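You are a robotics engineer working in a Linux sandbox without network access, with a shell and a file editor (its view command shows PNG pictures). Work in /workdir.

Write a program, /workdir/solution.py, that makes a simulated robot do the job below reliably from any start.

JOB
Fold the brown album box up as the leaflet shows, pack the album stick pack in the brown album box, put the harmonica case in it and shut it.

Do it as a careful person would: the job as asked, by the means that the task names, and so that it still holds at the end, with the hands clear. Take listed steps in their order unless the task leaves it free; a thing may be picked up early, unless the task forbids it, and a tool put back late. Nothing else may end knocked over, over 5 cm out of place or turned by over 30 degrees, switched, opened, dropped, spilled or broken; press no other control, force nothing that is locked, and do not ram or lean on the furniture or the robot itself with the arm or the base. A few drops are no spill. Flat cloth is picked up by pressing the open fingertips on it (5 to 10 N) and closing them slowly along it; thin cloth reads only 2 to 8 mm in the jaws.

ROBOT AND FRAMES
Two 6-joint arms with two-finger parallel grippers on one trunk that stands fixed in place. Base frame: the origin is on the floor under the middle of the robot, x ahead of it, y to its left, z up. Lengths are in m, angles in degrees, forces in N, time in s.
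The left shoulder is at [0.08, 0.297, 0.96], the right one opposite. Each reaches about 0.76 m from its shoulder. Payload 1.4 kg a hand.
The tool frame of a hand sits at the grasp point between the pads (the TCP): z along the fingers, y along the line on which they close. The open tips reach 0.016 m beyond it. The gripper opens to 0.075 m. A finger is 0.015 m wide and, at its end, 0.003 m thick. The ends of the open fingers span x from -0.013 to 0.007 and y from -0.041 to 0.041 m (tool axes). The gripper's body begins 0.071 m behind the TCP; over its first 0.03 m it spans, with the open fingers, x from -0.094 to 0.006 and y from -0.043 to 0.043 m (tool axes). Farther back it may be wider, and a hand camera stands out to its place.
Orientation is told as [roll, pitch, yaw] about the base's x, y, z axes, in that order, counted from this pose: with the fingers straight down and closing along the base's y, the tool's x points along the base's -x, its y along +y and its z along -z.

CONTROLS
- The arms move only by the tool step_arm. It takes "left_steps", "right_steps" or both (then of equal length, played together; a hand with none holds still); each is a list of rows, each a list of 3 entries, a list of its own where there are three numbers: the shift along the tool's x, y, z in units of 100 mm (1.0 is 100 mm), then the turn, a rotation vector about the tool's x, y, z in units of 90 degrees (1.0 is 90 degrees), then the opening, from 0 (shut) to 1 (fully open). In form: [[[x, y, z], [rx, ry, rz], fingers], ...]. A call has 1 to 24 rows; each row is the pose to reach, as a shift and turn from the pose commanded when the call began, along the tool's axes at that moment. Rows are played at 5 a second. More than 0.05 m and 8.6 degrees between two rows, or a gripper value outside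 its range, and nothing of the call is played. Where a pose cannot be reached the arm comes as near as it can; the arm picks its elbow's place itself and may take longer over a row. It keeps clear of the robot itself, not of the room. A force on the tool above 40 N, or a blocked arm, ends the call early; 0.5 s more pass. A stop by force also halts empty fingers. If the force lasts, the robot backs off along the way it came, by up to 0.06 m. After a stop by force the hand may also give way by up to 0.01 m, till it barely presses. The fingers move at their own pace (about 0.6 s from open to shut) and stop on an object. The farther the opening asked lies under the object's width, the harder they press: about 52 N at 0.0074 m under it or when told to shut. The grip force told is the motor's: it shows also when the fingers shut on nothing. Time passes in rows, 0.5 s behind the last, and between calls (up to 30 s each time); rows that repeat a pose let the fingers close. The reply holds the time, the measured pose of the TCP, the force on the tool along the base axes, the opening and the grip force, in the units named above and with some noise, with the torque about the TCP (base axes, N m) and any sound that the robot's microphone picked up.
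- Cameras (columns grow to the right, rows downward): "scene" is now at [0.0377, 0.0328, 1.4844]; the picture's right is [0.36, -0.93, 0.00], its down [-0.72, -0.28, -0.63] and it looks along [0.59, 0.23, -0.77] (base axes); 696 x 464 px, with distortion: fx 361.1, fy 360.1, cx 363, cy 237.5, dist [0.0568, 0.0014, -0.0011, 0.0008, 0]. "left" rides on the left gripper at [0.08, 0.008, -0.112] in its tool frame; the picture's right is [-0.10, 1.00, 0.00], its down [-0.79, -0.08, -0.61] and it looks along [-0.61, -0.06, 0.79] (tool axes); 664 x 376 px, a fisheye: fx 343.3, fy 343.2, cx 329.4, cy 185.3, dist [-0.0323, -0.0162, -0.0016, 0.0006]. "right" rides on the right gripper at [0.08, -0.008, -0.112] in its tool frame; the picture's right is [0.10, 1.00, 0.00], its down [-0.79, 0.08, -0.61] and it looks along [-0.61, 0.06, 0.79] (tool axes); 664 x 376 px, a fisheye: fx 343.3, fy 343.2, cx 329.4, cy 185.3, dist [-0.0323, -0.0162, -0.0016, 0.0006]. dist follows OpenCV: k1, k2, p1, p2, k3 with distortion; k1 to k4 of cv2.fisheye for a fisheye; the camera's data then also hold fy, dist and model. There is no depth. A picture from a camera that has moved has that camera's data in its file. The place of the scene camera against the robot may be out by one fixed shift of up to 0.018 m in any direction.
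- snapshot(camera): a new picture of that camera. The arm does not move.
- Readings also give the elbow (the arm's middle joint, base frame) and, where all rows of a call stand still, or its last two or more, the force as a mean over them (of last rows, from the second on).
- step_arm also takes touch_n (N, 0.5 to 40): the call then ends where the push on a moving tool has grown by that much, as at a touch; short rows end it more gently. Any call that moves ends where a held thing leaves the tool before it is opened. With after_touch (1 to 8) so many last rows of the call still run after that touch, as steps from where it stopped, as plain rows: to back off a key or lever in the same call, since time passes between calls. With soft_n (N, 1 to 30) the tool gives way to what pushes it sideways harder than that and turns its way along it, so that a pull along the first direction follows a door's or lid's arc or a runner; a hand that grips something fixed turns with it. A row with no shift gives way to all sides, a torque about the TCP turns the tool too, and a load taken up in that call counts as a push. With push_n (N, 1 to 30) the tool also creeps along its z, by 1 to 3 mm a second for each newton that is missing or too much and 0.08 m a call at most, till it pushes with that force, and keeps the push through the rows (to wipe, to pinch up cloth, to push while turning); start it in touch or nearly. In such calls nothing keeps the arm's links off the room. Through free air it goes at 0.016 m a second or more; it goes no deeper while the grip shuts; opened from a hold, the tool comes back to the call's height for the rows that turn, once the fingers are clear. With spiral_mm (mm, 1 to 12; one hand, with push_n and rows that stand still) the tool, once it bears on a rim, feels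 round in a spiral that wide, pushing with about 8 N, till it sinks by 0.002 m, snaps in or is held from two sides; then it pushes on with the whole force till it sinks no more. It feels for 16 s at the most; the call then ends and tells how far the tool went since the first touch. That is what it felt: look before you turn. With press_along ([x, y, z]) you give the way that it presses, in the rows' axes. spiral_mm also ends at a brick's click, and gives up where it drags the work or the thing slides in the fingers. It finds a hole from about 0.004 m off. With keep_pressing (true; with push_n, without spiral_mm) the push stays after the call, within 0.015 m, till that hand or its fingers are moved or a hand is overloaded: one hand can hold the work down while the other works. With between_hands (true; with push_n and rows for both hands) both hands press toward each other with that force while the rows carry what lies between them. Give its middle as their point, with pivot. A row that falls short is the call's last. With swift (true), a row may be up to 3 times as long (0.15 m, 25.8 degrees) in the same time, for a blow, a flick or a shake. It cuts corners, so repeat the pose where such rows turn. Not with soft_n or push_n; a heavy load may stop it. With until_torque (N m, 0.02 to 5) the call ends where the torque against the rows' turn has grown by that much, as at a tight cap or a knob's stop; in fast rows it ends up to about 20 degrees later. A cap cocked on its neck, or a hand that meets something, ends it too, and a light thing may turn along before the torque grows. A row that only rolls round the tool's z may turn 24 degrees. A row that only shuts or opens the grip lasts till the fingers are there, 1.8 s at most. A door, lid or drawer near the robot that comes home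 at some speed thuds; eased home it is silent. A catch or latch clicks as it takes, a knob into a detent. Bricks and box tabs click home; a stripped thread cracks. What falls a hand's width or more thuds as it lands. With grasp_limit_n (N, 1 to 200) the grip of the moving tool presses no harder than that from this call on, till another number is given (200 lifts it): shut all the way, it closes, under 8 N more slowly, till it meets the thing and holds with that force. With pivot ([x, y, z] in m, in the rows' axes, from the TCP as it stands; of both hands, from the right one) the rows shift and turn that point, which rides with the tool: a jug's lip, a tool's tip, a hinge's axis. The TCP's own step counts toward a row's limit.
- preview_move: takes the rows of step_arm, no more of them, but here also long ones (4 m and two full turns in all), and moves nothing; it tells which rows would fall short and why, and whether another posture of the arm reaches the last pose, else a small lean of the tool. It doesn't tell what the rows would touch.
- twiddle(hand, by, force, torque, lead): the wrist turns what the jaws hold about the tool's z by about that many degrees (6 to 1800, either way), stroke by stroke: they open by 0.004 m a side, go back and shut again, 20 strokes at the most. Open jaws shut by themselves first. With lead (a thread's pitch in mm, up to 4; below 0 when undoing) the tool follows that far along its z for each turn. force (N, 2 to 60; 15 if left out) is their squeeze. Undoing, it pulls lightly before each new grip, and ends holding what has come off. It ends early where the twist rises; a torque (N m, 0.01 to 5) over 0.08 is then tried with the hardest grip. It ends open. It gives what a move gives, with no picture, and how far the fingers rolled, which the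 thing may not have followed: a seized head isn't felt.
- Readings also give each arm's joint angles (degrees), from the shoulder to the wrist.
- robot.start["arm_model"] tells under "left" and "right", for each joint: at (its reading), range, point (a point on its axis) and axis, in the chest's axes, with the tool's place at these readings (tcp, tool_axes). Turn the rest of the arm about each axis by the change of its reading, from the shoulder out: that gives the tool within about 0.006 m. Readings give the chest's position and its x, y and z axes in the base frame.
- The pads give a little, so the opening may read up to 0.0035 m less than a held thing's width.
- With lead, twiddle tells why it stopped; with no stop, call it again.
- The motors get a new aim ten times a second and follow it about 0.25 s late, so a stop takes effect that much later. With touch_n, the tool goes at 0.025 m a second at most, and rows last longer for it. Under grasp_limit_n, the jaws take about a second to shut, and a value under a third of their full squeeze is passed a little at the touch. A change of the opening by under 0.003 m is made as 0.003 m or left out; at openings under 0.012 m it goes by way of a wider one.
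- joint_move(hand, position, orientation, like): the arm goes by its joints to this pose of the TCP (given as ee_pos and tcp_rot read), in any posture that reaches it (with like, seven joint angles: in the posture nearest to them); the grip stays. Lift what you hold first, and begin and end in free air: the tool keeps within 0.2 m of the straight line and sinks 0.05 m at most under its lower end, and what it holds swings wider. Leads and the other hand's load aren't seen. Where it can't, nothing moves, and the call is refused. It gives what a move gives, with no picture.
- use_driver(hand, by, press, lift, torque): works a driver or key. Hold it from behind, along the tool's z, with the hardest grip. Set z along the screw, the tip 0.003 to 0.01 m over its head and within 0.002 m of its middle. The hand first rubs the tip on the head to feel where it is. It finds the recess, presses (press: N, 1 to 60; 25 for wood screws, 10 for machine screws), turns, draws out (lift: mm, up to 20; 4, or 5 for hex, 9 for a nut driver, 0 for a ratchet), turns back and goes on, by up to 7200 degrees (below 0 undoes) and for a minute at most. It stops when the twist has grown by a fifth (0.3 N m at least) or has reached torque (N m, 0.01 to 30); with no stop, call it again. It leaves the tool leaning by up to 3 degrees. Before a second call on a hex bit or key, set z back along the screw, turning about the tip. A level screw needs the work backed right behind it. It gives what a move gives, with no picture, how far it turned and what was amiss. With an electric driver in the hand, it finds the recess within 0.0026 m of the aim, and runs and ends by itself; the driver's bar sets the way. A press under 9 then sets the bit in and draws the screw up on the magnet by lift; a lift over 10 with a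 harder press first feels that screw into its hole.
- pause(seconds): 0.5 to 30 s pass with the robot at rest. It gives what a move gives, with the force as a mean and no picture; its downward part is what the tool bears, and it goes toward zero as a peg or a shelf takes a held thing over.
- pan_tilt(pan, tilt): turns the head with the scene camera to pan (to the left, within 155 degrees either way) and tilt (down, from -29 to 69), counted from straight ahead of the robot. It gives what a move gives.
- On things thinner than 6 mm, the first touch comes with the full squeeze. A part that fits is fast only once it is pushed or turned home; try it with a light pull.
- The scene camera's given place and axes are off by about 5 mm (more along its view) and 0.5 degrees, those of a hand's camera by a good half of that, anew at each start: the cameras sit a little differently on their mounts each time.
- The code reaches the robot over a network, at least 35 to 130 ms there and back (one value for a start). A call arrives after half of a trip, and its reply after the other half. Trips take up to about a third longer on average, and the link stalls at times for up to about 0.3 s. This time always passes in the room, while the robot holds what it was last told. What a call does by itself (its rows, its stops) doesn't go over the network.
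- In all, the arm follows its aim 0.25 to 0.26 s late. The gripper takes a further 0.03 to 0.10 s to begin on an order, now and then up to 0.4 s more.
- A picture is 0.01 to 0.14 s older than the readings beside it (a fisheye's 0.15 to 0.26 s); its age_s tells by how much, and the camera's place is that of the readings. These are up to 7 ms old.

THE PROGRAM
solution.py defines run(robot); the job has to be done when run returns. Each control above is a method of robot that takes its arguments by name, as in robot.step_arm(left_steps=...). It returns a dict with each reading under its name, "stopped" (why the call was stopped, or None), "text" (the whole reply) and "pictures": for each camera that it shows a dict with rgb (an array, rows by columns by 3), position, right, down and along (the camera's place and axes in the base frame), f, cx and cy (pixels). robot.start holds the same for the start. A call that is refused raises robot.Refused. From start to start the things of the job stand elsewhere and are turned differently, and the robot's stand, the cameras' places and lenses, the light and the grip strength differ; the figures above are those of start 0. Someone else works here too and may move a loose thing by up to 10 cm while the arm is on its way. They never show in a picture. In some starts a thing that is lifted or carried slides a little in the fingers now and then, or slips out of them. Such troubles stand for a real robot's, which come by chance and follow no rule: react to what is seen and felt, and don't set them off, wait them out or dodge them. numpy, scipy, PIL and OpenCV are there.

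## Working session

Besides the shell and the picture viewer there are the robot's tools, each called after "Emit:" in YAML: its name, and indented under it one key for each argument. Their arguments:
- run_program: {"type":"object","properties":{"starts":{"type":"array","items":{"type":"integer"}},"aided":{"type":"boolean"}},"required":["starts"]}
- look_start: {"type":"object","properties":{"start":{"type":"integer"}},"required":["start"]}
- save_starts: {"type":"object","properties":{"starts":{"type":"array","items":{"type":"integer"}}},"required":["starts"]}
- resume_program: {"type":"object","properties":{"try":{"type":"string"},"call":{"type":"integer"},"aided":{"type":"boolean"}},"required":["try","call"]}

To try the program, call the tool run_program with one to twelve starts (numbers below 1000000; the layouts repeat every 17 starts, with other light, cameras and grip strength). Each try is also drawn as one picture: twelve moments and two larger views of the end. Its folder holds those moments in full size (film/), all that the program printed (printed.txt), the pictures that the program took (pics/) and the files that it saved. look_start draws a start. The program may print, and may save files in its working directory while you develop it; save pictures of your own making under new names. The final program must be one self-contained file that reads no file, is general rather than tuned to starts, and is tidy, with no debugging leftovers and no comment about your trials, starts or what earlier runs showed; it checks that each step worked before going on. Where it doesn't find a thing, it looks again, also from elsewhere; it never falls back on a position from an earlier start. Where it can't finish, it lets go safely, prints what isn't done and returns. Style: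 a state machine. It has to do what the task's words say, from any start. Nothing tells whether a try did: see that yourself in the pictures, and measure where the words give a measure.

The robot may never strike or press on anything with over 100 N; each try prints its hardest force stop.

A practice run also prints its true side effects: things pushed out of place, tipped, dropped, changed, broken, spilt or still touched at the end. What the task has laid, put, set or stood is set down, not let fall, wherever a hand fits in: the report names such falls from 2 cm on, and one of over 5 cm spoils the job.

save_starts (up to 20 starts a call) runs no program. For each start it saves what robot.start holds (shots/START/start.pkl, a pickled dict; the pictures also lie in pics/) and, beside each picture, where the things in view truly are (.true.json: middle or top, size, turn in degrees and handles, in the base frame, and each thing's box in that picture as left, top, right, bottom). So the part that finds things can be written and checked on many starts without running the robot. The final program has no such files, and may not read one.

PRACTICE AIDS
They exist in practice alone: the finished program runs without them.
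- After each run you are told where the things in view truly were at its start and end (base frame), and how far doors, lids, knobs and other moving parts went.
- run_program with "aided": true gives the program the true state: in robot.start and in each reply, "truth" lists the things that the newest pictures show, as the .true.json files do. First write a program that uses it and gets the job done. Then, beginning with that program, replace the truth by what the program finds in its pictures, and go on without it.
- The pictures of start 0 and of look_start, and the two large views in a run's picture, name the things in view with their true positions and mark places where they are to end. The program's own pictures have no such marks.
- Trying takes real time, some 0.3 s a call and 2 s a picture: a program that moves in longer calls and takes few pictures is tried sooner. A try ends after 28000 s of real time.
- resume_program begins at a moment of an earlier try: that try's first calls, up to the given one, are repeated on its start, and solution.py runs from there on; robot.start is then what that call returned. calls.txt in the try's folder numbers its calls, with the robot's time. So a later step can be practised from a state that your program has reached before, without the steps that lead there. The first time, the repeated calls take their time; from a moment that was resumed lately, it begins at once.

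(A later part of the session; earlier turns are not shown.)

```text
truly, parts that move: brown album box left back ear turns from 90 (shut) to 0 (open) degrees: 0 at the start, -8.2 to 148.9 on the way, 89.4 at the end; brown album box back wall turns from 90 (shut) to 0 (open) degrees: -0 at the start, -0.8 to 90.6 on the way, 87.6 at the end; brown album box left side turns from 90 (shut) to 0 (open) degrees: 0 at the start, 0 to 139.8 on the way, 89.7 at the end; brown album box left lid wing turns from 90 (shut) to 0 (open) degrees: 0 at the start, 0 to 162.7 on the way, 95.4 at the end; brown album box lid turns from 90 (shut) to 0 (open) degrees: 0 at the start, -3.6 to 94.9 on the way, 94.9 at the end; brown album box right back ear turns from 90 (shut) to 0 (open) degrees: 0 at the start, -10 to 159 on the way, 89.5 at the end; brown album box left front ear turns from 90 (shut) to 0 (open) degrees: -0 at the start, -8.2 to 145.9 on the way, 89.6 at the end; brown album box front wall turns from 90 (shut) to 0 (open) degrees: -0 at the start, -0 to 91.3 on the way, 89.4 at the end
The box is folded, packed and shut.

start 52: the program ran to its end; ended at 1053 s after 512 calls; force stops 2, the hardest at 40 N; side effects: none; picture: runs/093_start52/film.png
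truly, at the start (base frame, m): brown album box middle [0.481, 0.075, 0.741], turned 52.0 degrees; album stick pack middle [0.709, -0.166, 0.749], turned -33.0 degrees; brown album box inside top [0.48, 0.076, 0.743], turned 52.0 degrees; harmonica case middle [0.709, -0.038, 0.751], turned 41.0 degrees; brown album box left front ear middle [0.491, -0.087, 0.741], turned to -0.0 degrees (shut 90.0, open 0.0); brown album box left side middle [0.406, -0.021, 0.741], turned to 0.0 degrees (shut 90.0, open 0.0); teal band t-shirt middle [0.218, 0.74, 0.776], its own corners (two of the hem, then the upper outer ends) [[0.159, 0.793, 0.745], [0.216, 0.747, 0.745], [0.183, 0.635, 0.745], [0.234, 0.833, 0.745]], the middle of its top edge [0.261, 0.664, 0.749], 21% lying open; shirt basket middle [0.209, 0.735, 0.785], turned -135.0 degrees; brown album box right lid wing middle [0.384, 0.292, 0.741], turned to 0.0 degrees (shut 90.0, open 0.0); brown album box left back ear middle [0.323, 0.045, 0.741], turned to 0.0 degrees (shut 90.0, open 0.0); brown album box lid flap middle [0.242, 0.262, 0.741], turned to 0.0 degrees (shut 90.0, open 0.0); brown album box front wall middle [0.565, 0.009, 0.741], turned to -0.0 degrees (shut 90.0, open 0.0); brown album box wall top middle [0.587, -0.008, 0.741], turned to -0.0 degrees (shut 90.0, open 0.0); brown album box inner wall middle [0.608, -0.025, 0.741], turned to 0.0 degrees (shut 90.0, open 0.0); brown album box lid middle [0.318, 0.202, 0.741], turned to 0.0 degrees (shut 90.0, open 0.0); brown album box right back ear middle [0.472, 0.235, 0.741], turned to 0.0 degrees (shut 90.0, open 0.0)
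truly, at the end (base frame, m): brown album box middle [0.477, 0.067, 0.741], turned 28.0 degrees; album stick pack middle [0.448, 0.068, 0.752], turned -63.0 degrees; brown album box inside top [0.476, 0.068, 0.743], turned 28.0 degrees; harmonica case middle [0.499, 0.097, 0.754], turned 118.0 degrees; teal band t-shirt middle [0.218, 0.74, 0.776], its own corners (two of the hem, then the upper outer ends) [[0.159, 0.793, 0.745], [0.215, 0.748, 0.745], [0.183, 0.636, 0.745], [0.234, 0.833, 0.745]], the middle of its top edge [0.261, 0.664, 0.749], 21% lying open; shirt basket middle [0.209, 0.736, 0.785], turned -135.0 degrees
truly, parts that move: brown album box left front ear turns from 90 (shut) to 0 (open) degrees: -0 at the start, -8 to 147.7 on the way, 89.6 at the end; brown album box left side turns from 90 (shut) to 0 (open) degrees: 0 at the start, 0 to 138.4 on the way, 89.7 at the end; brown album box right lid wing turns from 90 (shut) to 0 (open) degrees: 0 at the start, 0 to 163.4 on the way, 95.4 at the end; brown album box left back ear turns from 90 (shut) to 0 (open) degrees: 0 at the start, -7.9 to 159.1 on the way, 89.4 at the end; brown album box lid flap turns from 90 (shut) to 0 (open) degrees: 0 at the start, 0 to 103.9 on the way, 84.8 at the end; brown album box front wall turns from 90 (shut) to 0 (open) degrees: -0 at the start, -0 to 91.2 on the way, 89.5 at the end; brown album box wall top turns from 90 (shut) to 0 (open) degrees: -0 at the start, -0 to 96.7 on the way, 81.9 at the end; brown album box inner wall turns from 90 (shut) to 0 (open) degrees: 0 at the start, 0 to 109.1 on the way, 97.3 at the end
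The box is folded, packed and shut.

start 53: the program ran to its end; ended at 1149 s after 530 calls; force stops 0; side effects: none; picture: runs/093_start53/film.png
truly, at the start (base frame, m): brown album box middle [0.349, 0.063, 0.741], turned 42.0 degrees; album stick pack middle [0.506, -0.15, 0.749], turned 166.0 degrees; brown album box inside top [0.348, 0.064, 0.743], turned 42.0 degrees; harmonica case middle [0.6, -0.013, 0.751], turned 167.0 degrees; album box leaflet middle [0.495, 0.389, 0.873], turned -45.0 degrees; brown album box right lid wing middle [0.29, 0.293, 0.741], turned to 0.0 degrees (shut 90.0, open 0.0); brown album box lid flap middle [0.146, 0.288, 0.741], turned to 0.0 degrees (shut 90.0, open 0.0); brown album box lid middle [0.21, 0.217, 0.741], turned to 0.0 degrees (shut 90.0, open 0.0); brown album box right back ear middle [0.368, 0.222, 0.741], turned to 0.0 degrees (shut 90.0, open 0.0); brown album box back wall middle [0.278, 0.142, 0.741], turned to -0.0 degrees (shut 90.0, open 0.0); brown album box left lid wing middle [0.126, 0.145, 0.741], turned to 0.0 degrees (shut 90.0, open 0.0); brown album box right side middle [0.439, 0.144, 0.741], turned to 0.0 degrees (shut 90.0, open 0.0); teal band t-shirt middle [0.041, 0.775, 0.776], its own corners (two of the hem, then the upper outer ends) [[-0.018, 0.828, 0.745], [0.039, 0.783, 0.745], [0.007, 0.671, 0.745], [0.057, 0.868, 0.745]], the middle of its top edge [0.084, 0.699, 0.749], 21% lying open; brown album box left front ear middle [0.331, -0.098, 0.741], turned to -0.0 degrees (shut 90.0, open 0.0); shirt basket middle [0.033, 0.771, 0.785], turned -135.0 degrees
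truly, at the end (base frame, m): brown album box middle [0.454, -0.059, 0.741], turned 23.0 degrees; album stick pack middle [0.412, -0.064, 0.752], turned -68.0 degrees; brown album box inside top [0.454, -0.057, 0.743], turned 23.0 degrees; harmonica case middle [0.485, -0.035, 0.754], turned 120.0 degrees; album box leaflet middle [0.495, 0.389, 0.873], turned -45.0 degrees; teal band t-shirt middle [0.041, 0.775, 0.776], its own corners (two of the hem, then the upper outer ends) [[-0.018, 0.828, 0.745], [0.039, 0.783, 0.745], [0.007, 0.671, 0.745], [0.057, 0.868, 0.745]], the middle of its top edge [0.084, 0.699, 0.749], 21% lying open; shirt basket middle [0.033, 0.771, 0.785], turned -135.0 degrees
truly, parts that move: brown album box right lid wing turns from 90 (shut) to 0 (open) degrees: 0 at the start, 0 to 162.3 on the way, 95.2 at the end; brown album box lid flap turns from 90 (shut) to 0 (open) degrees: 0 at the start, 0 to 106.2 on the way, 84.8 at the end; brown album box lid turns from 90 (shut) to 0 (open) degrees: 0 at the start, -0.1 to 94.9 on the way, 94.9 at the end; brown album box right back ear turns from 90 (shut) to 0 (open) degrees: 0 at the start, -15.3 to 157.7 on the way, 89.4 at the end; brown album box back wall turns from 90 (shut) to 0 (open) degrees: -0 at the start, -1.7 to 90.5 on the way, 87.6 at the end; brown album box left lid wing turns from 90 (shut) to 0 (open) degrees: 0 at the start, 0 to 163 on the way, 96 at the end; brown album box right side turns from 90 (shut) to 0 (open) degrees: 0 at the start, 0 to 143.3 on the way, 89.7 at the end; brown album box left front ear turns from 90 (shut) to 0 (open) degrees: -0 at the start, -15.3 to 148 on the way, 89.6 at the end
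The box is folded, packed and shut.

start 54: the program ran to its end; ended at 1113 s after 548 calls; force stops 4, the hardest at 40 N; side effects: none; picture: runs/093_start54/film.png
truly, at the start (base frame, m): brown album box middle [0.417, 0.083, 0.741], turned 58.0 degrees; album stick pack middle [0.533, -0.17, 0.749], turned -127.0 degrees; brown album box inside top [0.415, 0.084, 0.743], turned 58.0 degrees; harmonica case middle [0.644, -0.049, 0.751], turned -38.0 degrees; brown album box back wall middle [0.327, 0.14, 0.741], turned to -0.0 degrees (shut 90.0, open 0.0); brown album box left back ear middle [0.262, 0.038, 0.741], turned to 0.0 degrees (shut 90.0, open 0.0); brown album box lid middle [0.242, 0.194, 0.741], turned to 0.0 degrees (shut 90.0, open 0.0); brown album box left lid wing middle [0.18, 0.102, 0.741], turned to 0.0 degrees (shut 90.0, open 0.0); brown album box left side middle [0.352, -0.019, 0.741], turned to 0.0 degrees (shut 90.0, open 0.0); brown album box right back ear middle [0.392, 0.242, 0.741], turned to 0.0 degrees (shut 90.0, open 0.0); brown album box right lid wing middle [0.299, 0.29, 0.741], turned to 0.0 degrees (shut 90.0, open 0.0); brown album box right side middle [0.482, 0.185, 0.741], turned to 0.0 degrees (shut 90.0, open 0.0); brown album box lid flap middle [0.16, 0.246, 0.741], turned to 0.0 degrees (shut 90.0, open 0.0); brown album box front wall middle [0.506, 0.026, 0.741], turned to -0.0 degrees (shut 90.0, open 0.0); brown album box left front ear middle [0.442, -0.077, 0.741], turned to -0.0 degrees (shut 90.0, open 0.0); brown album box wall top middle [0.53, 0.011, 0.741], turned to -0.0 degrees (shut 90.0, open 0.0)
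truly, at the end (base frame, m): brown album box middle [0.49, -0.073, 0.741], turned 27.0 degrees; album stick pack middle [0.455, -0.085, 0.752], turned -62.0 degrees; brown album box inside top [0.489, -0.071, 0.743], turned 27.0 degrees; harmonica case middle [0.514, -0.043, 0.754], turned 119.0 degrees; teal band t-shirt middle [0.112, 0.704, 0.776], its own corners (two of the hem, then the upper outer ends) [[0.053, 0.757, 0.745], [0.109, 0.712, 0.745], [0.077, 0.6, 0.745], [0.127, 0.798, 0.745]], the middle of its top edge [0.155, 0.629, 0.749], 21% lying open; shirt basket middle [0.103, 0.7, 0.785], turned -135.0 degrees
truly, parts that move: brown album box back wall turns from 90 (shut) to 0 (open) degrees: -0 at the start, -0.8 to 90.5 on the way, 87.6 at the end; brown album box left back ear turns from 90 (shut) to 0 (open) degrees: 0 at the start, -13.1 to 157.9 on the way, 89.4 at the end; brown album box lid turns from 90 (shut) to 0 (open) degrees: 0 at the start, -4 to 94.6 on the way, 94.6 at the end; brown album box left lid wing turns from 90 (shut) to 0 (open) degrees: 0 at the start, 0 to 158.2 on the way, 92.7 at the end; brown album box left side turns from 90 (shut) to 0 (open) degrees: 0 at the start, 0 to 142.3 on the way, 89.8 at the end; brown album box right back ear turns from 90 (shut) to 0 (open) degrees: 0 at the start, -14.4 to 157.8 on the way, 89.5 at the end; brown album box right lid wing turns from 90 (shut) to 0 (open) degrees: 0 at the start, -0.1 to 157.7 on the way, 92.2 at the end; brown album box right side turns from 90 (shut) to 0 (open) degrees: 0 at the start, 0 to 141.5 on the way, 89.6 at the end
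The box is folded, packed and shut.

start 55: the program ran to its end; ended at 1225 s after 581 calls; force stops 1, the hardest at 40 N; side effects: none; picture: runs/093_start55/film.png
truly, at the start (base frame, m): brown album box middle [0.345, 0.139, 0.741], turned 53.0 degrees; album stick pack middle [0.515, -0.06, 0.749], turned 87.0 degrees; brown album box inside top [0.344, 0.14, 0.743], turned 53.0 degrees; harmonica case middle [0.607, -0.002, 0.751], turned -37.0 degrees; brown album box back wall middle [0.261, 0.204, 0.741], turned to -0.0 degrees (shut 90.0, open 0.0); brown album box right back ear middle [0.334, 0.299, 0.741], turned to 0.0 degrees (shut 90.0, open 0.0); brown album box right side middle [0.419, 0.235, 0.741], turned to 0.0 degrees (shut 90.0, open 0.0); brown album box right lid wing middle [0.245, 0.355, 0.741], turned to 0.0 degrees (shut 90.0, open 0.0); brown album box lid middle [0.18, 0.265, 0.741], turned to 0.0 degrees (shut 90.0, open 0.0); album box leaflet middle [0.495, 0.389, 0.873], turned -45.0 degrees; brown album box left back ear middle [0.187, 0.107, 0.741], turned to 0.0 degrees (shut 90.0, open 0.0); brown album box front wall middle [0.429, 0.075, 0.741], turned to -0.0 degrees (shut 90.0, open 0.0); brown album box right front ear middle [0.504, 0.17, 0.741], turned to -0.0 degrees (shut 90.0, open 0.0); brown album box left side middle [0.271, 0.043, 0.741], turned to 0.0 degrees (shut 90.0, open 0.0); brown album box left lid wing middle [0.11, 0.179, 0.741], turned to 0.0 degrees (shut 90.0, open 0.0); brown album box wall top middle [0.451, 0.058, 0.741], turned to -0.0 degrees (shut 90.0, open 0.0)
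truly, at the end (base frame, m): brown album box middle [0.475, -0.1, 0.741], turned 27.0 degrees; album stick pack middle [0.434, -0.107, 0.752], turned 116.0 degrees; brown album box inside top [0.474, -0.099, 0.743], turned 27.0 degrees; harmonica case middle [0.5, -0.074, 0.754], turned -65.0 degrees; album box leaflet middle [0.495, 0.389, 0.873], turned -45.0 degrees; teal band t-shirt middle [0.041, 0.775, 0.776], its own corners (two of the hem, then the upper outer ends) [[-0.018, 0.828, 0.745], [0.039, 0.783, 0.745], [0.007, 0.671, 0.745], [0.057, 0.868, 0.745]], the middle of its top edge [0.084, 0.699, 0.749], 21% lying open; shirt basket middle [0.033, 0.771, 0.785], turned -135.0 degrees
truly, parts that move: brown album box back wall turns from 90 (shut) to 0 (open) degrees: -0 at the start, -1.7 to 90.5 on the way, 87.6 at the end; brown album box right back ear turns from 90 (shut) to 0 (open) degrees: 0 at the start, -10.9 to 157.3 on the way, 89.4 at the end; brown album box right side turns from 90 (shut) to 0 (open) degrees: 0 at the start, 0 to 139.8 on the way, 89.6 at the end; brown album box right lid wing turns from 90 (shut) to 0 (open) degrees: 0 at the start, 0 to 158.8 on the way, 92.8 at the end; brown album box lid turns from 90 (shut) to 0 (open) degrees: 0 at the start, -0.3 to 94.7 on the way, 94.7 at the end; brown album box left back ear turns from 90 (shut) to 0 (open) degrees: 0 at the start, -10.7 to 158.3 on the way, 89.4 at the end; brown album box front wall turns from 90 (shut) to 0 (open) degrees: -0 at the start, -0 to 91.2 on the way, 89.5 at the end; brown album box right front ear turns from 90 (shut) to 0 (open) degrees: -0 at the start, -10.9 to 146.4 on the way, 89.6 at the end
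The box is folded, packed and shut.

start 56: the program ran to its end; ended at 1149 s after 541 calls; force stops 2, the hardest at 40 N; side effects: none; picture: runs/093_start56/film.png
truly, at the start (base frame, m): brown album box middle [0.358, 0.062, 0.741], turned 52.0 degrees; album stick pack middle [0.585, -0.154, 0.749], turned 17.0 degrees; brown album box inside top [0.357, 0.063, 0.743], turned 52.0 degrees; harmonica case middle [0.633, -0.07, 0.751], turned -50.0 degrees; brown album box right back ear middle [0.35, 0.222, 0.741], turned to 0.0 degrees (shut 90.0, open 0.0); brown album box right side middle [0.433, 0.157, 0.741], turned to 0.0 degrees (shut 90.0, open 0.0); brown album box back wall middle [0.275, 0.128, 0.741], turned to -0.0 degrees (shut 90.0, open 0.0); brown album box right lid wing middle [0.262, 0.28, 0.741], turned to 0.0 degrees (shut 90.0, open 0.0); brown album box lid middle [0.196, 0.191, 0.741], turned to 0.0 degrees (shut 90.0, open 0.0); brown album box right front ear middle [0.517, 0.09, 0.741], turned to -0.0 degrees (shut 90.0, open 0.0); album box leaflet middle [0.53, 0.353, 0.873], turned -45.0 degrees; brown album box front wall middle [0.441, -0.004, 0.741], turned to -0.0 degrees (shut 90.0, open 0.0); brown album box left back ear middle [0.2, 0.033, 0.741], turned to 0.0 degrees (shut 90.0, open 0.0); brown album box left side middle [0.283, -0.033, 0.741], turned to 0.0 degrees (shut 90.0, open 0.0); brown album box wall top middle [0.463, -0.021, 0.741], turned to -0.0 degrees (shut 90.0, open 0.0); brown album box left lid wing middle [0.124, 0.106, 0.741], turned to 0.0 degrees (shut 90.0, open 0.0)
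truly, at the end (base frame, m): brown album box middle [0.486, -0.087, 0.741], turned 29.0 degrees; album stick pack middle [0.449, -0.099, 0.752], turned 119.0 degrees; brown album box inside top [0.485, -0.085, 0.743], turned 29.0 degrees; harmonica case middle [0.513, -0.067, 0.754], turned 120.0 degrees; teal band t-shirt middle [0.077, 0.74, 0.776], its own corners (two of the hem, then the upper outer ends) [[0.017, 0.793, 0.745], [0.074, 0.747, 0.745], [0.042, 0.635, 0.745], [0.092, 0.833, 0.745]], the middle of its top edge [0.12, 0.664, 0.749], 21% lying open; shirt basket middle [0.068, 0.735, 0.785], turned -135.0 degrees; album box leaflet middle [0.531, 0.355, 0.873], turned -45.0 degrees
truly, parts that move: brown album box right back ear turns from 90 (shut) to 0 (open) degrees: 0 at the start, -12.1 to 154.2 on the way, 89.4 at the end; brown album box right side turns from 90 (shut) to 0 (open) degrees: 0 at the start, 0 to 141.8 on the way, 89.6 at the end; brown album box back wall turns from 90 (shut) to 0 (open) degrees: -0 at the start, -0.6 to 90.5 on the way, 87.6 at the end; brown album box right lid wing turns from 90 (shut) to 0 (open) degrees: 0 at the start, 0 to 160.9 on the way, 94.2 at the end; brown album box lid turns from 90 (shut) to 0 (open) degrees: 0 at the start, -4 to 94.6 on the way, 94.6 at the end; brown album box right front ear turns from 90 (shut) to 0 (open) degrees: -0 at the start, -11.8 to 147.9 on the way, 89.6 at the end; brown album box front wall turns from 90 (shut) to 0 (open) degrees: -0 at the start, -0 to 90.9 on the way, 89.4 at the end; brown album box left back ear turns from 90 (shut) to 0 (open) degrees: 0 at the start, -17.5 to 156.8 on the way, 89.4 at the end
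The box is folded, packed and shut.
```

```bash
cd /workdir/dev; cp -r src src_bak_1200; ls; wc -l src/*.py; ls ../runs | tail -15
```

```text
base0.py
base1.py
cal1.py
cal2.py
cal3.py
ck.py
dbg.py
e1.py
e2.py
e3.py
e4.py
e5.py
e6.py
ed.py
embed.py
f1.py
f1t.py
f2.py
f3.py
fing.py
fl
geo.py
iv.py
last
lay.py
lg
lib.py
maps.py
mk.sh
mock.py
mockall.sh
mont.py
o.py
old
p1.py
pinch.py
r1.py
r2.py
r3.py
r4.py
r5.py
scans
src
src_bak_0630
src_bak_0720
src_bak_1200
st.py
stat1.py
stat2.py
t.py
t_col.py
t_col2.py
t_col3.py
t_col4.py
t_item.py
t_scan.py
tools.py
tv.py
vis.py
vv.py
x1.py
x2.py
xp.py
   183 src/10_geom.py
   147 src/20_card.py
   309 src/30_est.py
   240 src/35_find.py
   225 src/40_arm.py
   254 src/50_strokes.py
   448 src/55_strokes.py
   216 src/60_plan.py
   218 src/65_bench.py
   410 src/70_job.py
  2650 total
090_start40
091_start41
092_start38
093_start45
093_start46
093_start47
093_start48
093_start49
093_start50
093_start51
093_start52
093_start53
093_start54
093_start55
093_start56
```

```bash
cd /workdir/runs; for d in 093_*; do echo "== $d"; grep "STOP [^l]\|SETBACK\|TROUBLE\|FAIL" $d/log.txt | cut -c1-200 | head -12; done
```

```text
== 093_start45
SETBACK ['wrapped', 'ears', 'look']
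408 lift L B(-28,2) A(42,-1) th-2 w71 STOP row 2 (left hand): F at 40 N (the readings are from after the stop); the commanded pose is now the measured one l F[-0.3, 0.2, 0.7] M[-0.01, 0.04, -0.01] q[ 
== 093_start46
108 lift L B(-18,5) A(32,33) th29 w57 sL=26 box(362,169,37) STOP row 4 (left hand): F at 40 N (the readings are from after the stop); the commanded pose is now the measured one l F[-0.5, 0.3, -0.8] M[
SETBACK ['wrapped', 'ears', 'look']
309 lift L B(-30,3) A(40,1) th-2 w70 STOP row 2 (left hand): F at 40 N (the readings are from after the stop); the commanded pose is now the measured one l F[0.8, -0.7, 0.0] M[0.04, -0.02, -0.06] q[ -
== 093_start47
277 lift L B(-24,2) A(47,-1) th-2 w72 STOP row 2 (left hand): F at 40 N (the readings are from after the stop); the commanded pose is now the measured one l F[0.7, -0.2, 1.2] M[0.03, -0.01, -0.02] q[ 
== 093_start48
== 093_start49
== 093_start50
297 LOOK r FAIL 0.54 dbox[ 1.6 -1.5 -0.4]
== 093_start51
50 scoop L B(10,7) A(43,4) th-7 w33 sL=25 box(445,236,42) STOP row 2 (left hand): F at 40 N (the readings are from after the stop); the commanded pose is now the measured one l F[-0.2, -0.6, 0.1] M[0.
107 lift L B(-17,1) A(49,18) th14 w68 g4 sR=4 box(352,182,22) STOP row 3 (left hand): F at 40 N (the readings are from after the stop); the commanded pose is now the measured one l F[0.9, 0.5, 0.3] M[
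374 scoop L B(12,3) A(38,-1) th-9 w27 STOP row 2 (left hand): F at 40 N (the readings are from after the stop); the commanded pose is now the measured one l F[0.7, 0.3, 0.2] M[-0.01, 0.07, 0.01] q[ 10
== 093_start52
108 lift L B(-15,2) A(51,-1) th-2 w66 STOP row 3 (left hand): F at 40 N (the readings are from after the stop); the commanded pose is now the measured one l F[0.1, -0.2, 0.7] M[0.03, 0.06, 0.02] q[-22
SETBACK ['wrapped', 'ears', 'look']
367 LOOK l FAIL 0.57 dbox[ 4.6  0.6 -0.1] top=85/81 inner=94/98
381 scoop L B(6,0) A(47,-15) th-20 w44 STOP row 3 (left hand): F at 40 N (the readings are from after the stop); the commanded pose is now the measured one l F[0.4, -0.3, 1.7] M[0.03, 0.03, 0.03] q[-2
== 093_start53
166 LOOK l FAIL 0.59 dbox[-1.8  1.2  0.1]
243 LOOK l FAIL 0.54 dbox[-0.5  0.5  0.2] beL=0/85
245 LOOK l FAIL 0.60 dbox[-0.5  0.5  0.2] beL=0/85
245 LOOK l FAIL 0.60 dbox[-0.5  0.5  0.2] beR=88/90 beL=0/85
SETBACK ['wrapped', 'ears', '_make_room', 'make_room', 'slide_box', 'get_ready', 'look']
252 LOOK l FAIL 0.58 dbox[ 0.   1.8 -0.1] beL=0/85
254 LOOK l FAIL 0.60 dbox[ 0.   1.8 -0.1] beL=0/85
392 LOOK l FAIL 0.50 dbox[1.  0.2 0. ]
== 093_start54
39 lift L B(-25,2) A(47,-0) th-2 w72 STOP row 1 (left hand): F at 40 N (the readings are from after the stop); the commanded pose is now the measured one l F[0.9, -0.4, 0.6] M[0.02, 0.03, 0.0] q[-44.4
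127 iron L B(-41,3) A(30,-1) th-3 w71 STOP row 6 (left hand): F at 40 N (the readings are from after the stop); the commanded pose is now the measured one l F[1.3, 0.1, 0.2] M[-0.05, 0.06, 0.0] q[-22.
347 lift L B(-30,2) A(41,-0) th-2 w71 STOP row 2 (left hand): F at 40 N (the readings are from after the stop); the commanded pose is now the measured one l F[0.9, -0.2, 0.9] M[0.02, 0.01, -0.01] q[ -
359 lift L B(-28,4) A(40,2) th-2 w68 STOP row 3 (left hand): F at 40 N (the readings are from after the stop); the commanded pose is now the measured one l F[1.1, 0.2, -0.5] M[0.06, -0.01, -0.03] q[-1
== 093_start55
71 iron L B(-57,2) A(15,-1) th-3 w72 STOP row 6 (left hand): F at 40 N (the readings are from after the stop); the commanded pose is now the measured one l F[-0.1, -0.1, 1.4] M[-0.01, 0.05, 0.0] q[-21
SETBACK ['wrapped', 'ears', 'look']
427 LOOK l FAIL 0.51 dbox[ 2.3 -5.5 -0.1] wL=50/53
== 093_start56
39 lift L B(-25,3) A(47,-1) th-3 w72 STOP row 2 (left hand): F at 40 N (the readings are from after the stop); the commanded pose is now the measured one l F[-0.3, -1.0, 0.3] M[-0.01, 0.05, -0.05] q[-
405 LOOK l FAIL 0.55 dbox[-7.5 -9.6 -0.5] wR=48/51 beL=78/90 wL=52/55
411 scoop L B(24,-5) A(39,-10) th-19 w16 box(491,-49,22) STOP row 4 (left hand): F at 40 N (the readings are from after the stop); the commanded pose is now the measured one l F[0.5, -0.9, -0.3] M[0.0
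```

```bash
cd /workdir/dev; cat mk.sh; cat > final.sh <<'EOF'
#!/bin/sh
cd /workdir/dev
cat src/[1-7]*.py > ../solution.py
python3 -m py_compile ../solution.py && echo compiled
EOF
chmod +x final.sh; ./final.sh; python3 -m pyflakes ../solution.py 2>&1 | head; grep -n "truth\|open(\|pickle\|dbg\|DEBUG\|imwrite\|\.save(" ../solution.py; grep -n "print(" ../solution.py; awk '{ if (length($0)>140) c++ } END {print c+0, "lines >140"}' ../solution.py; wc ../solution.py
```

```text
#!/bin/bash
# mk.sh [extra files]: library + dbg + extras -> solution.py and dev/lib.py
cd /workdir/dev; cat src/[1-7]*.py dbg.py > lib.py; cat lib.py "$@" > ../solution.py; python3 -m py_compile ../solution.py; rm -rf ../__pycache__
compiled
python3.13: No module named pyflakes
2642:            print("The box is folded, packed and shut.")
2645:            print(f"Stopped, as {trouble}. Not done: {'; '.join(left)}.")
0 lines >140
  2650  16208 132486 ../solution.py
```

```bash
cd /workdir/dev; cat src/70_job.py
```

```text
# ---------------------------------------------------------------- the job

EARS = ("front ear L", "front ear R", "back ear L", "back ear R")
LOCKED = {"front": 89.4, "top": 85, "inner": 94, "side L": 89.3, "side R": 89.3, "front ear L": 89.6, "front ear R": 89.6}


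class Job(Bench):
    """The states of the job. Each does one piece of work, looks at what came of it and names the next state."""

    # What is left to do in each state, and how often it may be entered.
    STATES = {
        "survey": ("find the blank and the items", 1),
        "calibrate": ("measure the hands against the blank", 1),
        "sides": ("fold the sides up", 40),
        "ears": ("turn the ears in", 20),
        "front": ("roll the front wall over the ears and lock it", 8),
        "seam": ("make sure that the front wall is locked", 12),
        "pack": ("pack the items", 16),
        "fetch": ("draw an item nearer", 8),
        "wings": ("fold the lid's wings and flap", 40),
        "lid": ("bring the lid over", 5),
        "tuck": ("tuck the flap in and press the lid shut", 10),
        "check": ("make sure that the lid stays shut", 6),
    }

    AFTER_SETBACK = {"front": "seam", "lid": "check", "tuck": "check"}

    def __init__(self, robot):
        super().__init__(robot)
        self.goals = {}         # how far each crease is to be overbent next time
        self.ironed = dict.fromkeys(CREASES, 0)
        self.pressings = 0      # how often the front wall was pressed to lock it
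        self.cast = None        # the arms that shut the lid, and their ways
        self.steps = {}
        flips, leans = (1, -1), (0, 10, -10, 20, -20)
        for crease in ("side L", "side R"):
            self.steps[crease] = Role(ROOT, Folder, [crease], (0, 25, -25), flips, leans)
        for crease in EARS:
            self.steps[crease] = Role(ROOT, EarTurner, [crease], flips, (0, 15, 30))
        self.steps["front"] = Relay(Role(["left"], Pitcher, *Pitcher.WAYS), Role(["left"], Presser, *Presser.WAYS),
                                    Role(["right"], Roller, *Roller.WAYS))
        for crease, along in (("wing R", -15), ("wing L", 15), ("flap", 0)):
            self.steps[crease] = Role(ROOT, Folder, [crease], [along], flips, leans)
        self.steps["lid"] = Duet(Role(["left"], Closer, *Closer.WAYS), Role(["right"], Tucker, *Tucker.WAYS))

    def ahead(self, step):
        """This step and the next few that are still to be done."""
        later = list(self.steps)[list(self.steps).index(step) + 1:]
        return [self.steps[name] for name in [step] + [n for n in later if n not in CREASES or self.angle(n) < 75][:6]]

    # -- finding things

    def survey(self, attempt):
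        self.park_both()
        belief, chart = self.belief, Chart(WORKSPACE, 0.75, 0.005)
        blank = Chart((0, 0), 0.37, 0.005).fill(CARD.slabs(CARD.frames((0, 0, 0), {})), 0.02)
        for view in self.head_views():
            footing, _ = chart.search(chart.warp(belief.camera(view)[0], view.card), blank, 180)
            belief.reset(belief.part["box"], [*footing.place[:2] * 1000, footing.turn], (30, 30, 5))
            x, cov, share = belief.fit_card(view, belief.x, (5, 3, 3))
            if share > 0.55:
                belief.x, belief.cov, self.overview = x, cov, view
                if self.map_table():
                    return "calibrate"
        raise Trouble("the blank, the items and the leaflet are not all to be seen")

    def map_table(self):
        """Reads the table, the leaflet and the items from the head's picture."""
        camera, items = self.belief.camera(self.overview)[0], packing_list()
        table, leaflet = find_table_and_leaflet(self.overview, camera, self.belief.frames())
        if table is None or not all(item.find(self.overview, camera, table) for item in items):
            return False
        self.site, self.loose = Site(table, leaflet), items
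        return True

    def calibrate(self, attempt):
        for hand in ("right", "left"):
            arm, seen = self.call_on(hand), 0
            for place, lean, roll, bank in (((-10, 30, 150), 10, 0, 0), ((-30, -20, 110), 20, 70, 10),
                                            ((-20, 60, 120), 0, -70, -10), ((-10, -40, 90), 30, -20, 0)):
                at = on_card(self.belief.frames(), *place)
                away = (at - ROOT[hand]) * (1, 1, 0)
                at += unit(away) * (np.clip(np.linalg.norm(away), 0.3, 0.47) - np.linalg.norm(away))
                pose = Pose(at, rot(unit(away) * bank) @ facing(bearing(away), lean, roll), FULL_OPEN)
                if self.site.room(hand, [pose])[0] > 5:
                    self.travel(arm, pose)
                    view = self.rig.view(hand)
                    if not seen:
                        self.belief.fit_fingers(view)
                    seen += locate(self.belief, view, span=0.06, turn=8)
            if not seen:
                raise Trouble(f"the {hand} hand's camera does not find the blank")
        self.belief.reset(self.belief.part["jitter"], 0, Belief.JITTER)
        self.map_table()
        self.planner, self.overview = Planner(self.site, self.belief.box), None
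        return "sides"

    def sight(self, item, arm, pose):
        """Measures an item with a hand's camera; tells whether it lay where it was thought to."""
        before = item.footing
        self.travel(arm, pose)
        if self.spot_items([item], self.rig.view(arm.hand)):
            turn = wrap(item.footing.turn - before.turn, 180)
            item.footing = Footing(item.footing.place, before.turn + turn)
            return np.linalg.norm(item.footing.place - before.place) < 0.02 and abs(turn) < 12
        self.park_both()
        if not any(self.spot_items([item], view) for view in self.head_views()):
            raise Trouble(f"the {item.name} is not to be seen")
        return False

    # -- folding

    def fold(self, crease, overbend):
        """Gives a short panel the one stroke that suits how far up it stands."""
        (arm, way), = self.make_room(self.ahead(crease))
        stroke, angle = self.get_ready(arm, Folder, way), self.angle(crease)
        under = [stroke.toe((stroke.length + 8, up), stroke.scooping_tilt(angle), 50) for up in (0, 50)]
        if angle >= 42:
            goal = stroke.iron(arm, angle, self.goals.get(crease, overbend))
            self.touched(**{crease: (angle - 8, 75, 110)})
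        elif stroke.edge_height(angle) > 12 and self.site.room(arm.hand, under)[0] > 2:
            stroke.scoop(arm, angle)
            self.touched(**{crease: (0, 54, 75)})
        else:
            stroke.lift(arm, angle)
            self.touched(**{crease: (0, angle + 12, 55)})
        self.get_ready(arm, Folder, way)
        if angle >= 42:
            self.goals[crease] = min(goal + np.clip(1.6 * (88 - self.angle(crease)), 4, 12), 172)
        if angle < 65 and self.angle(crease) < angle + 2:
            self.steps[crease].shun(arm, way)
        self.ironed[crease] += angle >= 65

    def stands(self, crease, least):
        """Whether a panel is far enough up; a little less will do for each time that it has been gone over."""
        return self.angle(crease) >= least - 3 * self.ironed[crease] and crease not in self.unsure

    def sides(self, attempt):
        low = [side for side in ("side L", "side R") if not self.stands(side, 84)]
        if not low:
            return "ears"
        self.fold(max(low, key=lambda side: (self.angle(side) > 8, self.steps[side].best(self.site, [self.belief.box])[0])),
                  145)
        return "sides"

    def ears(self, attempt):
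        for crease in EARS:
            least, overbend = (79, 148) if crease.startswith("front") else (83, 158)
            if (self.angle(crease) < least or crease in self.unsure) and self.goals.get(crease, 0) < 180:
                if crease.startswith("back") and not self.locked and self.route_for(self.ahead(crease))[1] < 6:
                    continue        # there is room for this ear only once the front is folded
                (arm, way), = self.make_room(self.ahead(crease))
                self.look(arm, EarTurner(self.belief.frames(), *way).vantage(self.angle(crease)))
                if self.angle(crease) >= least:
                    return "ears"
                goal = min(self.goals.get(crease, overbend), 166)
                EarTurner(self.belief.frames(), *way).swing(arm, self.angle(crease), goal)
                self.touched(**{crease: (0, 85, 110)})
                self.look(arm, EarTurner(self.belief.frames(), *way).vantage(85))
                self.goals[crease] = self.goals.get(crease, overbend) + 9 * (self.angle(crease) > 65)
                return "ears"
        return "pack" if self.locked else "front"

    def front(self, attempt):
        (holder, grip), (arm, way) = self.make_room(self.ahead("front"))
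        self.park(holder)
        roller = self.get_ready(arm, Roller, way)
        self.travel(arm, roller.pose((170, 170), 0, -30, 0))
        hold, roller = self.get_ready(holder, Pitcher, grip), Roller(self.belief.frames(), *way)
        if self.angle("front") < 30 and min(self.angle(ear) for ear in EARS[:2]) < 70:
            return "ears"
        hold.hinge = np.clip(max(78.3 + 56.7 * cos(self.angle(ear)) for ear in EARS[2:]), HALF_Y, 131)  # ears prop it up
        hold.take(holder)
        planned = roller.origin
        if not roller.roll(arm, holder, hold, self.angle("front"), self.angle("top") + self.angle("inner")):
            raise Setback
        hold.origin = holder.here().at - (hold.pose(0).at - hold.origin)
        hold.leave(holder)
        self.belief.reset(self.belief.part["box"], self.belief.box + (roller.origin - planned) * (1000, 1000, 0), (5, 5, 3))
        self.belief.x = self.belief.bent(self.belief.x, LOCKED)
        for sequel in self.steps["front"].sequels(self.site, self.belief.box, ("right", way))[:4]:
            presser = Presser(self.belief.frames(), *sequel)
            if self.travel(holder, presser.pose(45)) and holder.glide(presser.pose(8)):
                break
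            self.park(holder)
        else:
            raise Setback
        roller.lock(arm, holder, presser)
        self.pressings += 1
        self.park(holder)
        self.travel(arm, roller.vantage())
        return "seam"

    def seam(self, attempt):
        clicked = self.rig.clicks >= 2
        self.touched(back=(0, 5, 20))
        if not (clicked and self.glance(self.arms["right"], 0.04, 6)):
            self.park_both()
            guesses = [((45, 60, 85), (25, 50, 80)), ((30, 50, 80), (0, 10, 25)), ((0, 3, 30), (0, 1, 10))] \
                + [((80, 89, 92), (83, 90, 96))] * bool(self.pressings or clicked)
            self.tell_apart(None, [dict(front=front, top=roll, inner=roll, back=(0, 6, 20))
                                   for front, roll in guesses[::-1 if clicked else 1]])
            if self.angle("front") < 84 or not clicked and self.angle("top") + self.angle("inner") < 160:
                self.rig.clicks = 0
                self.touched(**{ear: (20, self.angle(ear), 105) for ear in EARS[:2]})
                return "front"
            if not clicked and self.pressings < 3:
                return "front"
        self.locked = list(LOCKED)
        self.belief.reset([self.belief.slot(crease) for crease in LOCKED], list(LOCKED.values()), 0.05)
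        return "ears"

    # -- packing

    def grasps(self, item, hand, lean):
        """The room that a hand with this lean has at an item, and the footing from which it has the most."""
        packer, rated = Packer(self.belief.frames(), item, 0, lean), []
        for turn in (0, 180):
            footing = Footing(item.footing.place, item.footing.turn + turn)
            low = packer.pose(footing, 0, 16)
            rated.append((min(self.site.room(hand, [low, packer.pose(footing, 60, 16), packer.vantage(footing)])[0],
                              self.leeway(low.tcp, low.R, low.width, item) + 4), footing))
        return max(rated, key=lambda r: r[0])

    def carrying_room(self, hand, way):
        """The room that a hand has all the way from an item to its berth, less what that way costs."""
        packer = Packer(self.belief.frames(), *way)
        room, footing = self.grasps(packer.item, hand, packer.lean)
        poses = packer.outline + packer.way(hand, footing, self.obstacles(packer.item))
        room = min(room + 6, self.site.room(hand, poses)[0])
        return room - packer.cost * np.clip(room / 20, 0, 0.7)

    def is_in_box(self, item):
        corners = (item.corners() - on_card(self.belief.frames(), 0, 0, 0)) @ self.belief.frames()[0][0]
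        return (abs(corners).max(0)[:2] < (0.09, 0.072)).all()

    def pack(self, attempt):
        if not self.loose:
            return "wings"
        item = self.loose[0]
        role = Role(ROOT, Packer, [item], *Packer.WAYS)
        role.strokes = {cast: packer for cast, packer in role.strokes.items()
                        if self.grasps(item, cast[0][0], packer.lean)[0] > 6}
        if not role.strokes or self.planner.chart(role).max() < 6:
            return "fetch"
        self.make_room([role] + self.ahead("wing R"))
        room, hand, way = max(((self.carrying_room(hand, way), hand, way) for (hand, way), in role.strokes),
                              key=lambda r: r[0])
        if room < 1:
            return "fetch"
        arm = self.call_on(hand)
        packer = self.get_ready(arm, Packer, way)
        item.footing = self.grasps(item, hand, packer.lean)[1]
        if not self.sight(item, arm, packer.vantage(item.footing)):
            return "pack"
        self.watcher = None
        set_down = packer.take(arm) and packer.carry(arm, self.obstacles(item))
        if set_down:
            item.footing = packer.berth
        packer.release(arm)
        self.sight(item, arm, packer.vantage(item.footing))
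        if set_down and self.is_in_box(item):
            self.loose.remove(item)
        self.touched()
        return "pack"

    def fetch(self, attempt):
        item, rated = self.loose[0], []
        if self.is_in_box(item):
            self.loose.remove(item)
            return "pack"
        for hand, (lean, roll) in product(ROOT, Puller.WAYS):
            puller, start = Puller(hand, item, lean, roll), item.footing.place
            low = puller.pose(start, press=4)
            room = min(self.site.room(hand, [low, puller.pose(start, 35)])[0], self.leeway(low.tcp, low.R, 0, item))
            if room > 2:
                goal, worth = self.clear_spot(puller)
                rated.append((worth + 6 * min(room, 10) - lean / 4, puller, goal))
        if not rated:
            raise Trouble(f"the {item.name} is out of reach")
        _, puller, goal = max(rated, key=lambda r: r[0])
        arm, start = self.call_on(puller.hand), item.footing.place
        outlook = ROOT[arm.hand] + unit((start - ROOT[arm.hand]) * (1, 1, 0)) * min(
            np.linalg.norm((start - ROOT[arm.hand])[:2]) - 0.04, 0.56)
        pose = Pose((*outlook[:2], TABLE + 0.11), facing(bearing(start - ROOT[arm.hand]), 25), FULL_OPEN)
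        if self.sight(item, arm, pose):
            self.travel(arm, puller.pose(item.footing.place, 35))
            puller.draw(arm, goal)
            item.footing = Footing(goal, item.footing.turn)
            self.sight(item, arm, Pose(goal + EZ * 0.11, facing(bearing(goal - ROOT[arm.hand]), 10), FULL_OPEN))
        return "pack"

    def clear_spot(self, puller):
        """The best place to which an item can be drawn, and its worth."""
        item, root, things = puller.item, ROOT[puller.hand], self.obstacles(puller.item)[:, :2]
        start, rim = item.footing.place, item.top()[::2] - item.footing.place
        goals = start + [(*polar(r, a), 0) for r in np.arange(0.04, 0.3, 0.025) for a in range(0, 360, 15)]
        reach, apart = np.linalg.norm((goals - root)[:, :2], axis=1), cKDTree(things)
        clear = apart.query((np.linspace(start, goals, 9)[:, :, None] + rim)[..., :2])[0].min(-1)
        clear = np.minimum(clear, self.site.clearance(np.linspace(start, goals, 9)) - 0.06)
        worth = 1000 * (np.minimum(clear[-1], 0.045) * 3 + np.minimum(self.site.inside_edge(goals), 0.1) * 2
                        - np.maximum(abs(reach - 0.41) - 0.05, 0) - np.linalg.norm(goals - start, axis=1) / 10)
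        worth -= 1000 * ((clear.min(0) < np.minimum(clear[0] - 0.003, 0.015)) | (self.site.inside_edge(goals) < 0.05))
        for i in np.argsort(-worth)[:70]:
            way = [puller.pose(place) for place in np.linspace(start, goals[i], 8)[1:]]
            if self.site.room(puller.hand, [puller.pose(goals[i], up) for up in (0, 50)])[0] > 4 \
                    and min(self.leeway(pose.tcp, pose.R, 0, item) for pose in way) > 8:
                return goals[i], worth[i]
        return start, -1000

    # -- shutting

    def wings(self, attempt):
        for crease, least in (("wing R", 42), ("wing L", 42), ("flap", 38), ("wing L", 88), ("wing R", 88)):
            if not self.stands(crease, least):
                self.fold(crease, 164)
                return "wings"
        return "lid"

    def lid_angles(self):
        return [self.angle(crease) for crease in ("back", "lid", "flap")]

    def watch_lid(self, total, flap):
        """Measures the lid, which should stand at about these angles, from where the tucking hand is."""
        arm, way = self.cast[1]
        self.belief.reset(self.belief.slot("back"), 89, 1.5)
        self.touched(lid=(total - 103, total - 89, total - 75), flap=flap)
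        if not self.glance(arm):
            arm.glide(Tucker(self.belief.frames(), *way).aside(0.03))
            self.glance(arm)
        return Tucker(self.belief.frames(), *way)

    def lid(self, attempt):
        (closer, reach), (arm, way) = self.cast = self.make_room(self.ahead("lid"))
        self.park(closer)
        tucker, start = self.get_ready(arm, Tucker, way), self.lid_angles()[:2]
        lid = self.get_ready(closer, Closer, reach) if sum(start) < 35 else Closer(self.belief.frames(), *reach)
        self.travel(closer, lid.entry(*start))
        tucker.hold_down(arm)
        taken = arm.here().at
        misses = 0
        for went in lid.sweep(closer, *start):
            misses += not went
            if misses > 2 or (abs(arm.here().at - taken) > (0.025, 0.025, 0.012)).any():
                raise Setback
        lid.origin = lid.origin + (arm.here().at - taken) * (1, 1, 0)
        if not lid.settle(closer):
            lid.leave(closer)
            raise Setback
        arm.glide(tucker.hold(press=2), tucker.pose((15, 66), 0, -40, 0), tucker.pose((45, 85), 0, -45, 0), tucker.aside())
        return "tuck"

    def tuck(self, attempt):
        (closer, reach), (arm, _) = self.cast
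        for _ in range(2):
            tucker = self.watch_lid(Closer.AJAR, (30, min(self.angle("flap"), 60), 75))
            lid, (back, fold, flap) = Closer(self.belief.frames(), *reach), self.lid_angles()
            if self.unsure:
                break
            lid.bear(closer, back + fold)
            for _ in range(2):
                self.rig.follow({closer: lid.astride(lid.AJAR)}, 0.012)
                closer.lead = closer.lead * EZ
            if abs(back + fold - lid.AJAR) < 5:
                break
        if not self.unsure:
            tucker.bend(arm, closer, back, lid.AJAR, flap)
            tucker = self.watch_lid(156, (85, 95, 105))
            tucker.lower(arm, closer)
            tucker.press(arm)
            if not self.is_shut(arm, ((88, 60, 55),)):
                return "tuck"
        lid.leave(closer)
        self.let_go()
        return "check"

    def is_shut(self, arm, other_ways):
        """Whether the lid is down, rather than standing in one of these other ways."""
        self.tell_apart(arm, [dict(back=(back - 12, back, min(back + 12, 91)), lid=(lid - 15, lid, lid + 15),
                                   flap=(15, flap, 95)) for back, lid, flap in ((89, 85, 87), *other_ways)])
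        return sum(self.lid_angles()[:2]) > 172

    def check(self, attempt):
        self.rig.call("pause", seconds=10)
        sprung = ((89, 55, 55), (62, 52, 55), (40, 60, 55), (50, 20, 55), (25, 15, 55), (5, 15, 55))
        return "done" if self.is_shut(None, sprung) else "lid"

    def work(self, state="survey"):
        entered = dict.fromkeys(self.STATES, 0)
        try:
            while state != "done":
                if entered[state] == self.STATES[state][1]:
                    raise Trouble("it did not come right in several tries")
                entered[state] += 1
                try:
                    state = getattr(self, state)(entered[state] - 1)
                except Setback:
                    self.let_go()
                    state = self.AFTER_SETBACK.get(state, state)
            print("The box is folded, packed and shut.")
        except (Trouble, self.rig.robot.Refused) as trouble:
            left = [task for task, _ in list(self.STATES.values())[list(self.STATES).index(state):]]
            print(f"Stopped, as {trouble}. Not done: {'; '.join(left)}.")
            self.let_go()


def run(robot):
    Job(robot).work()
```

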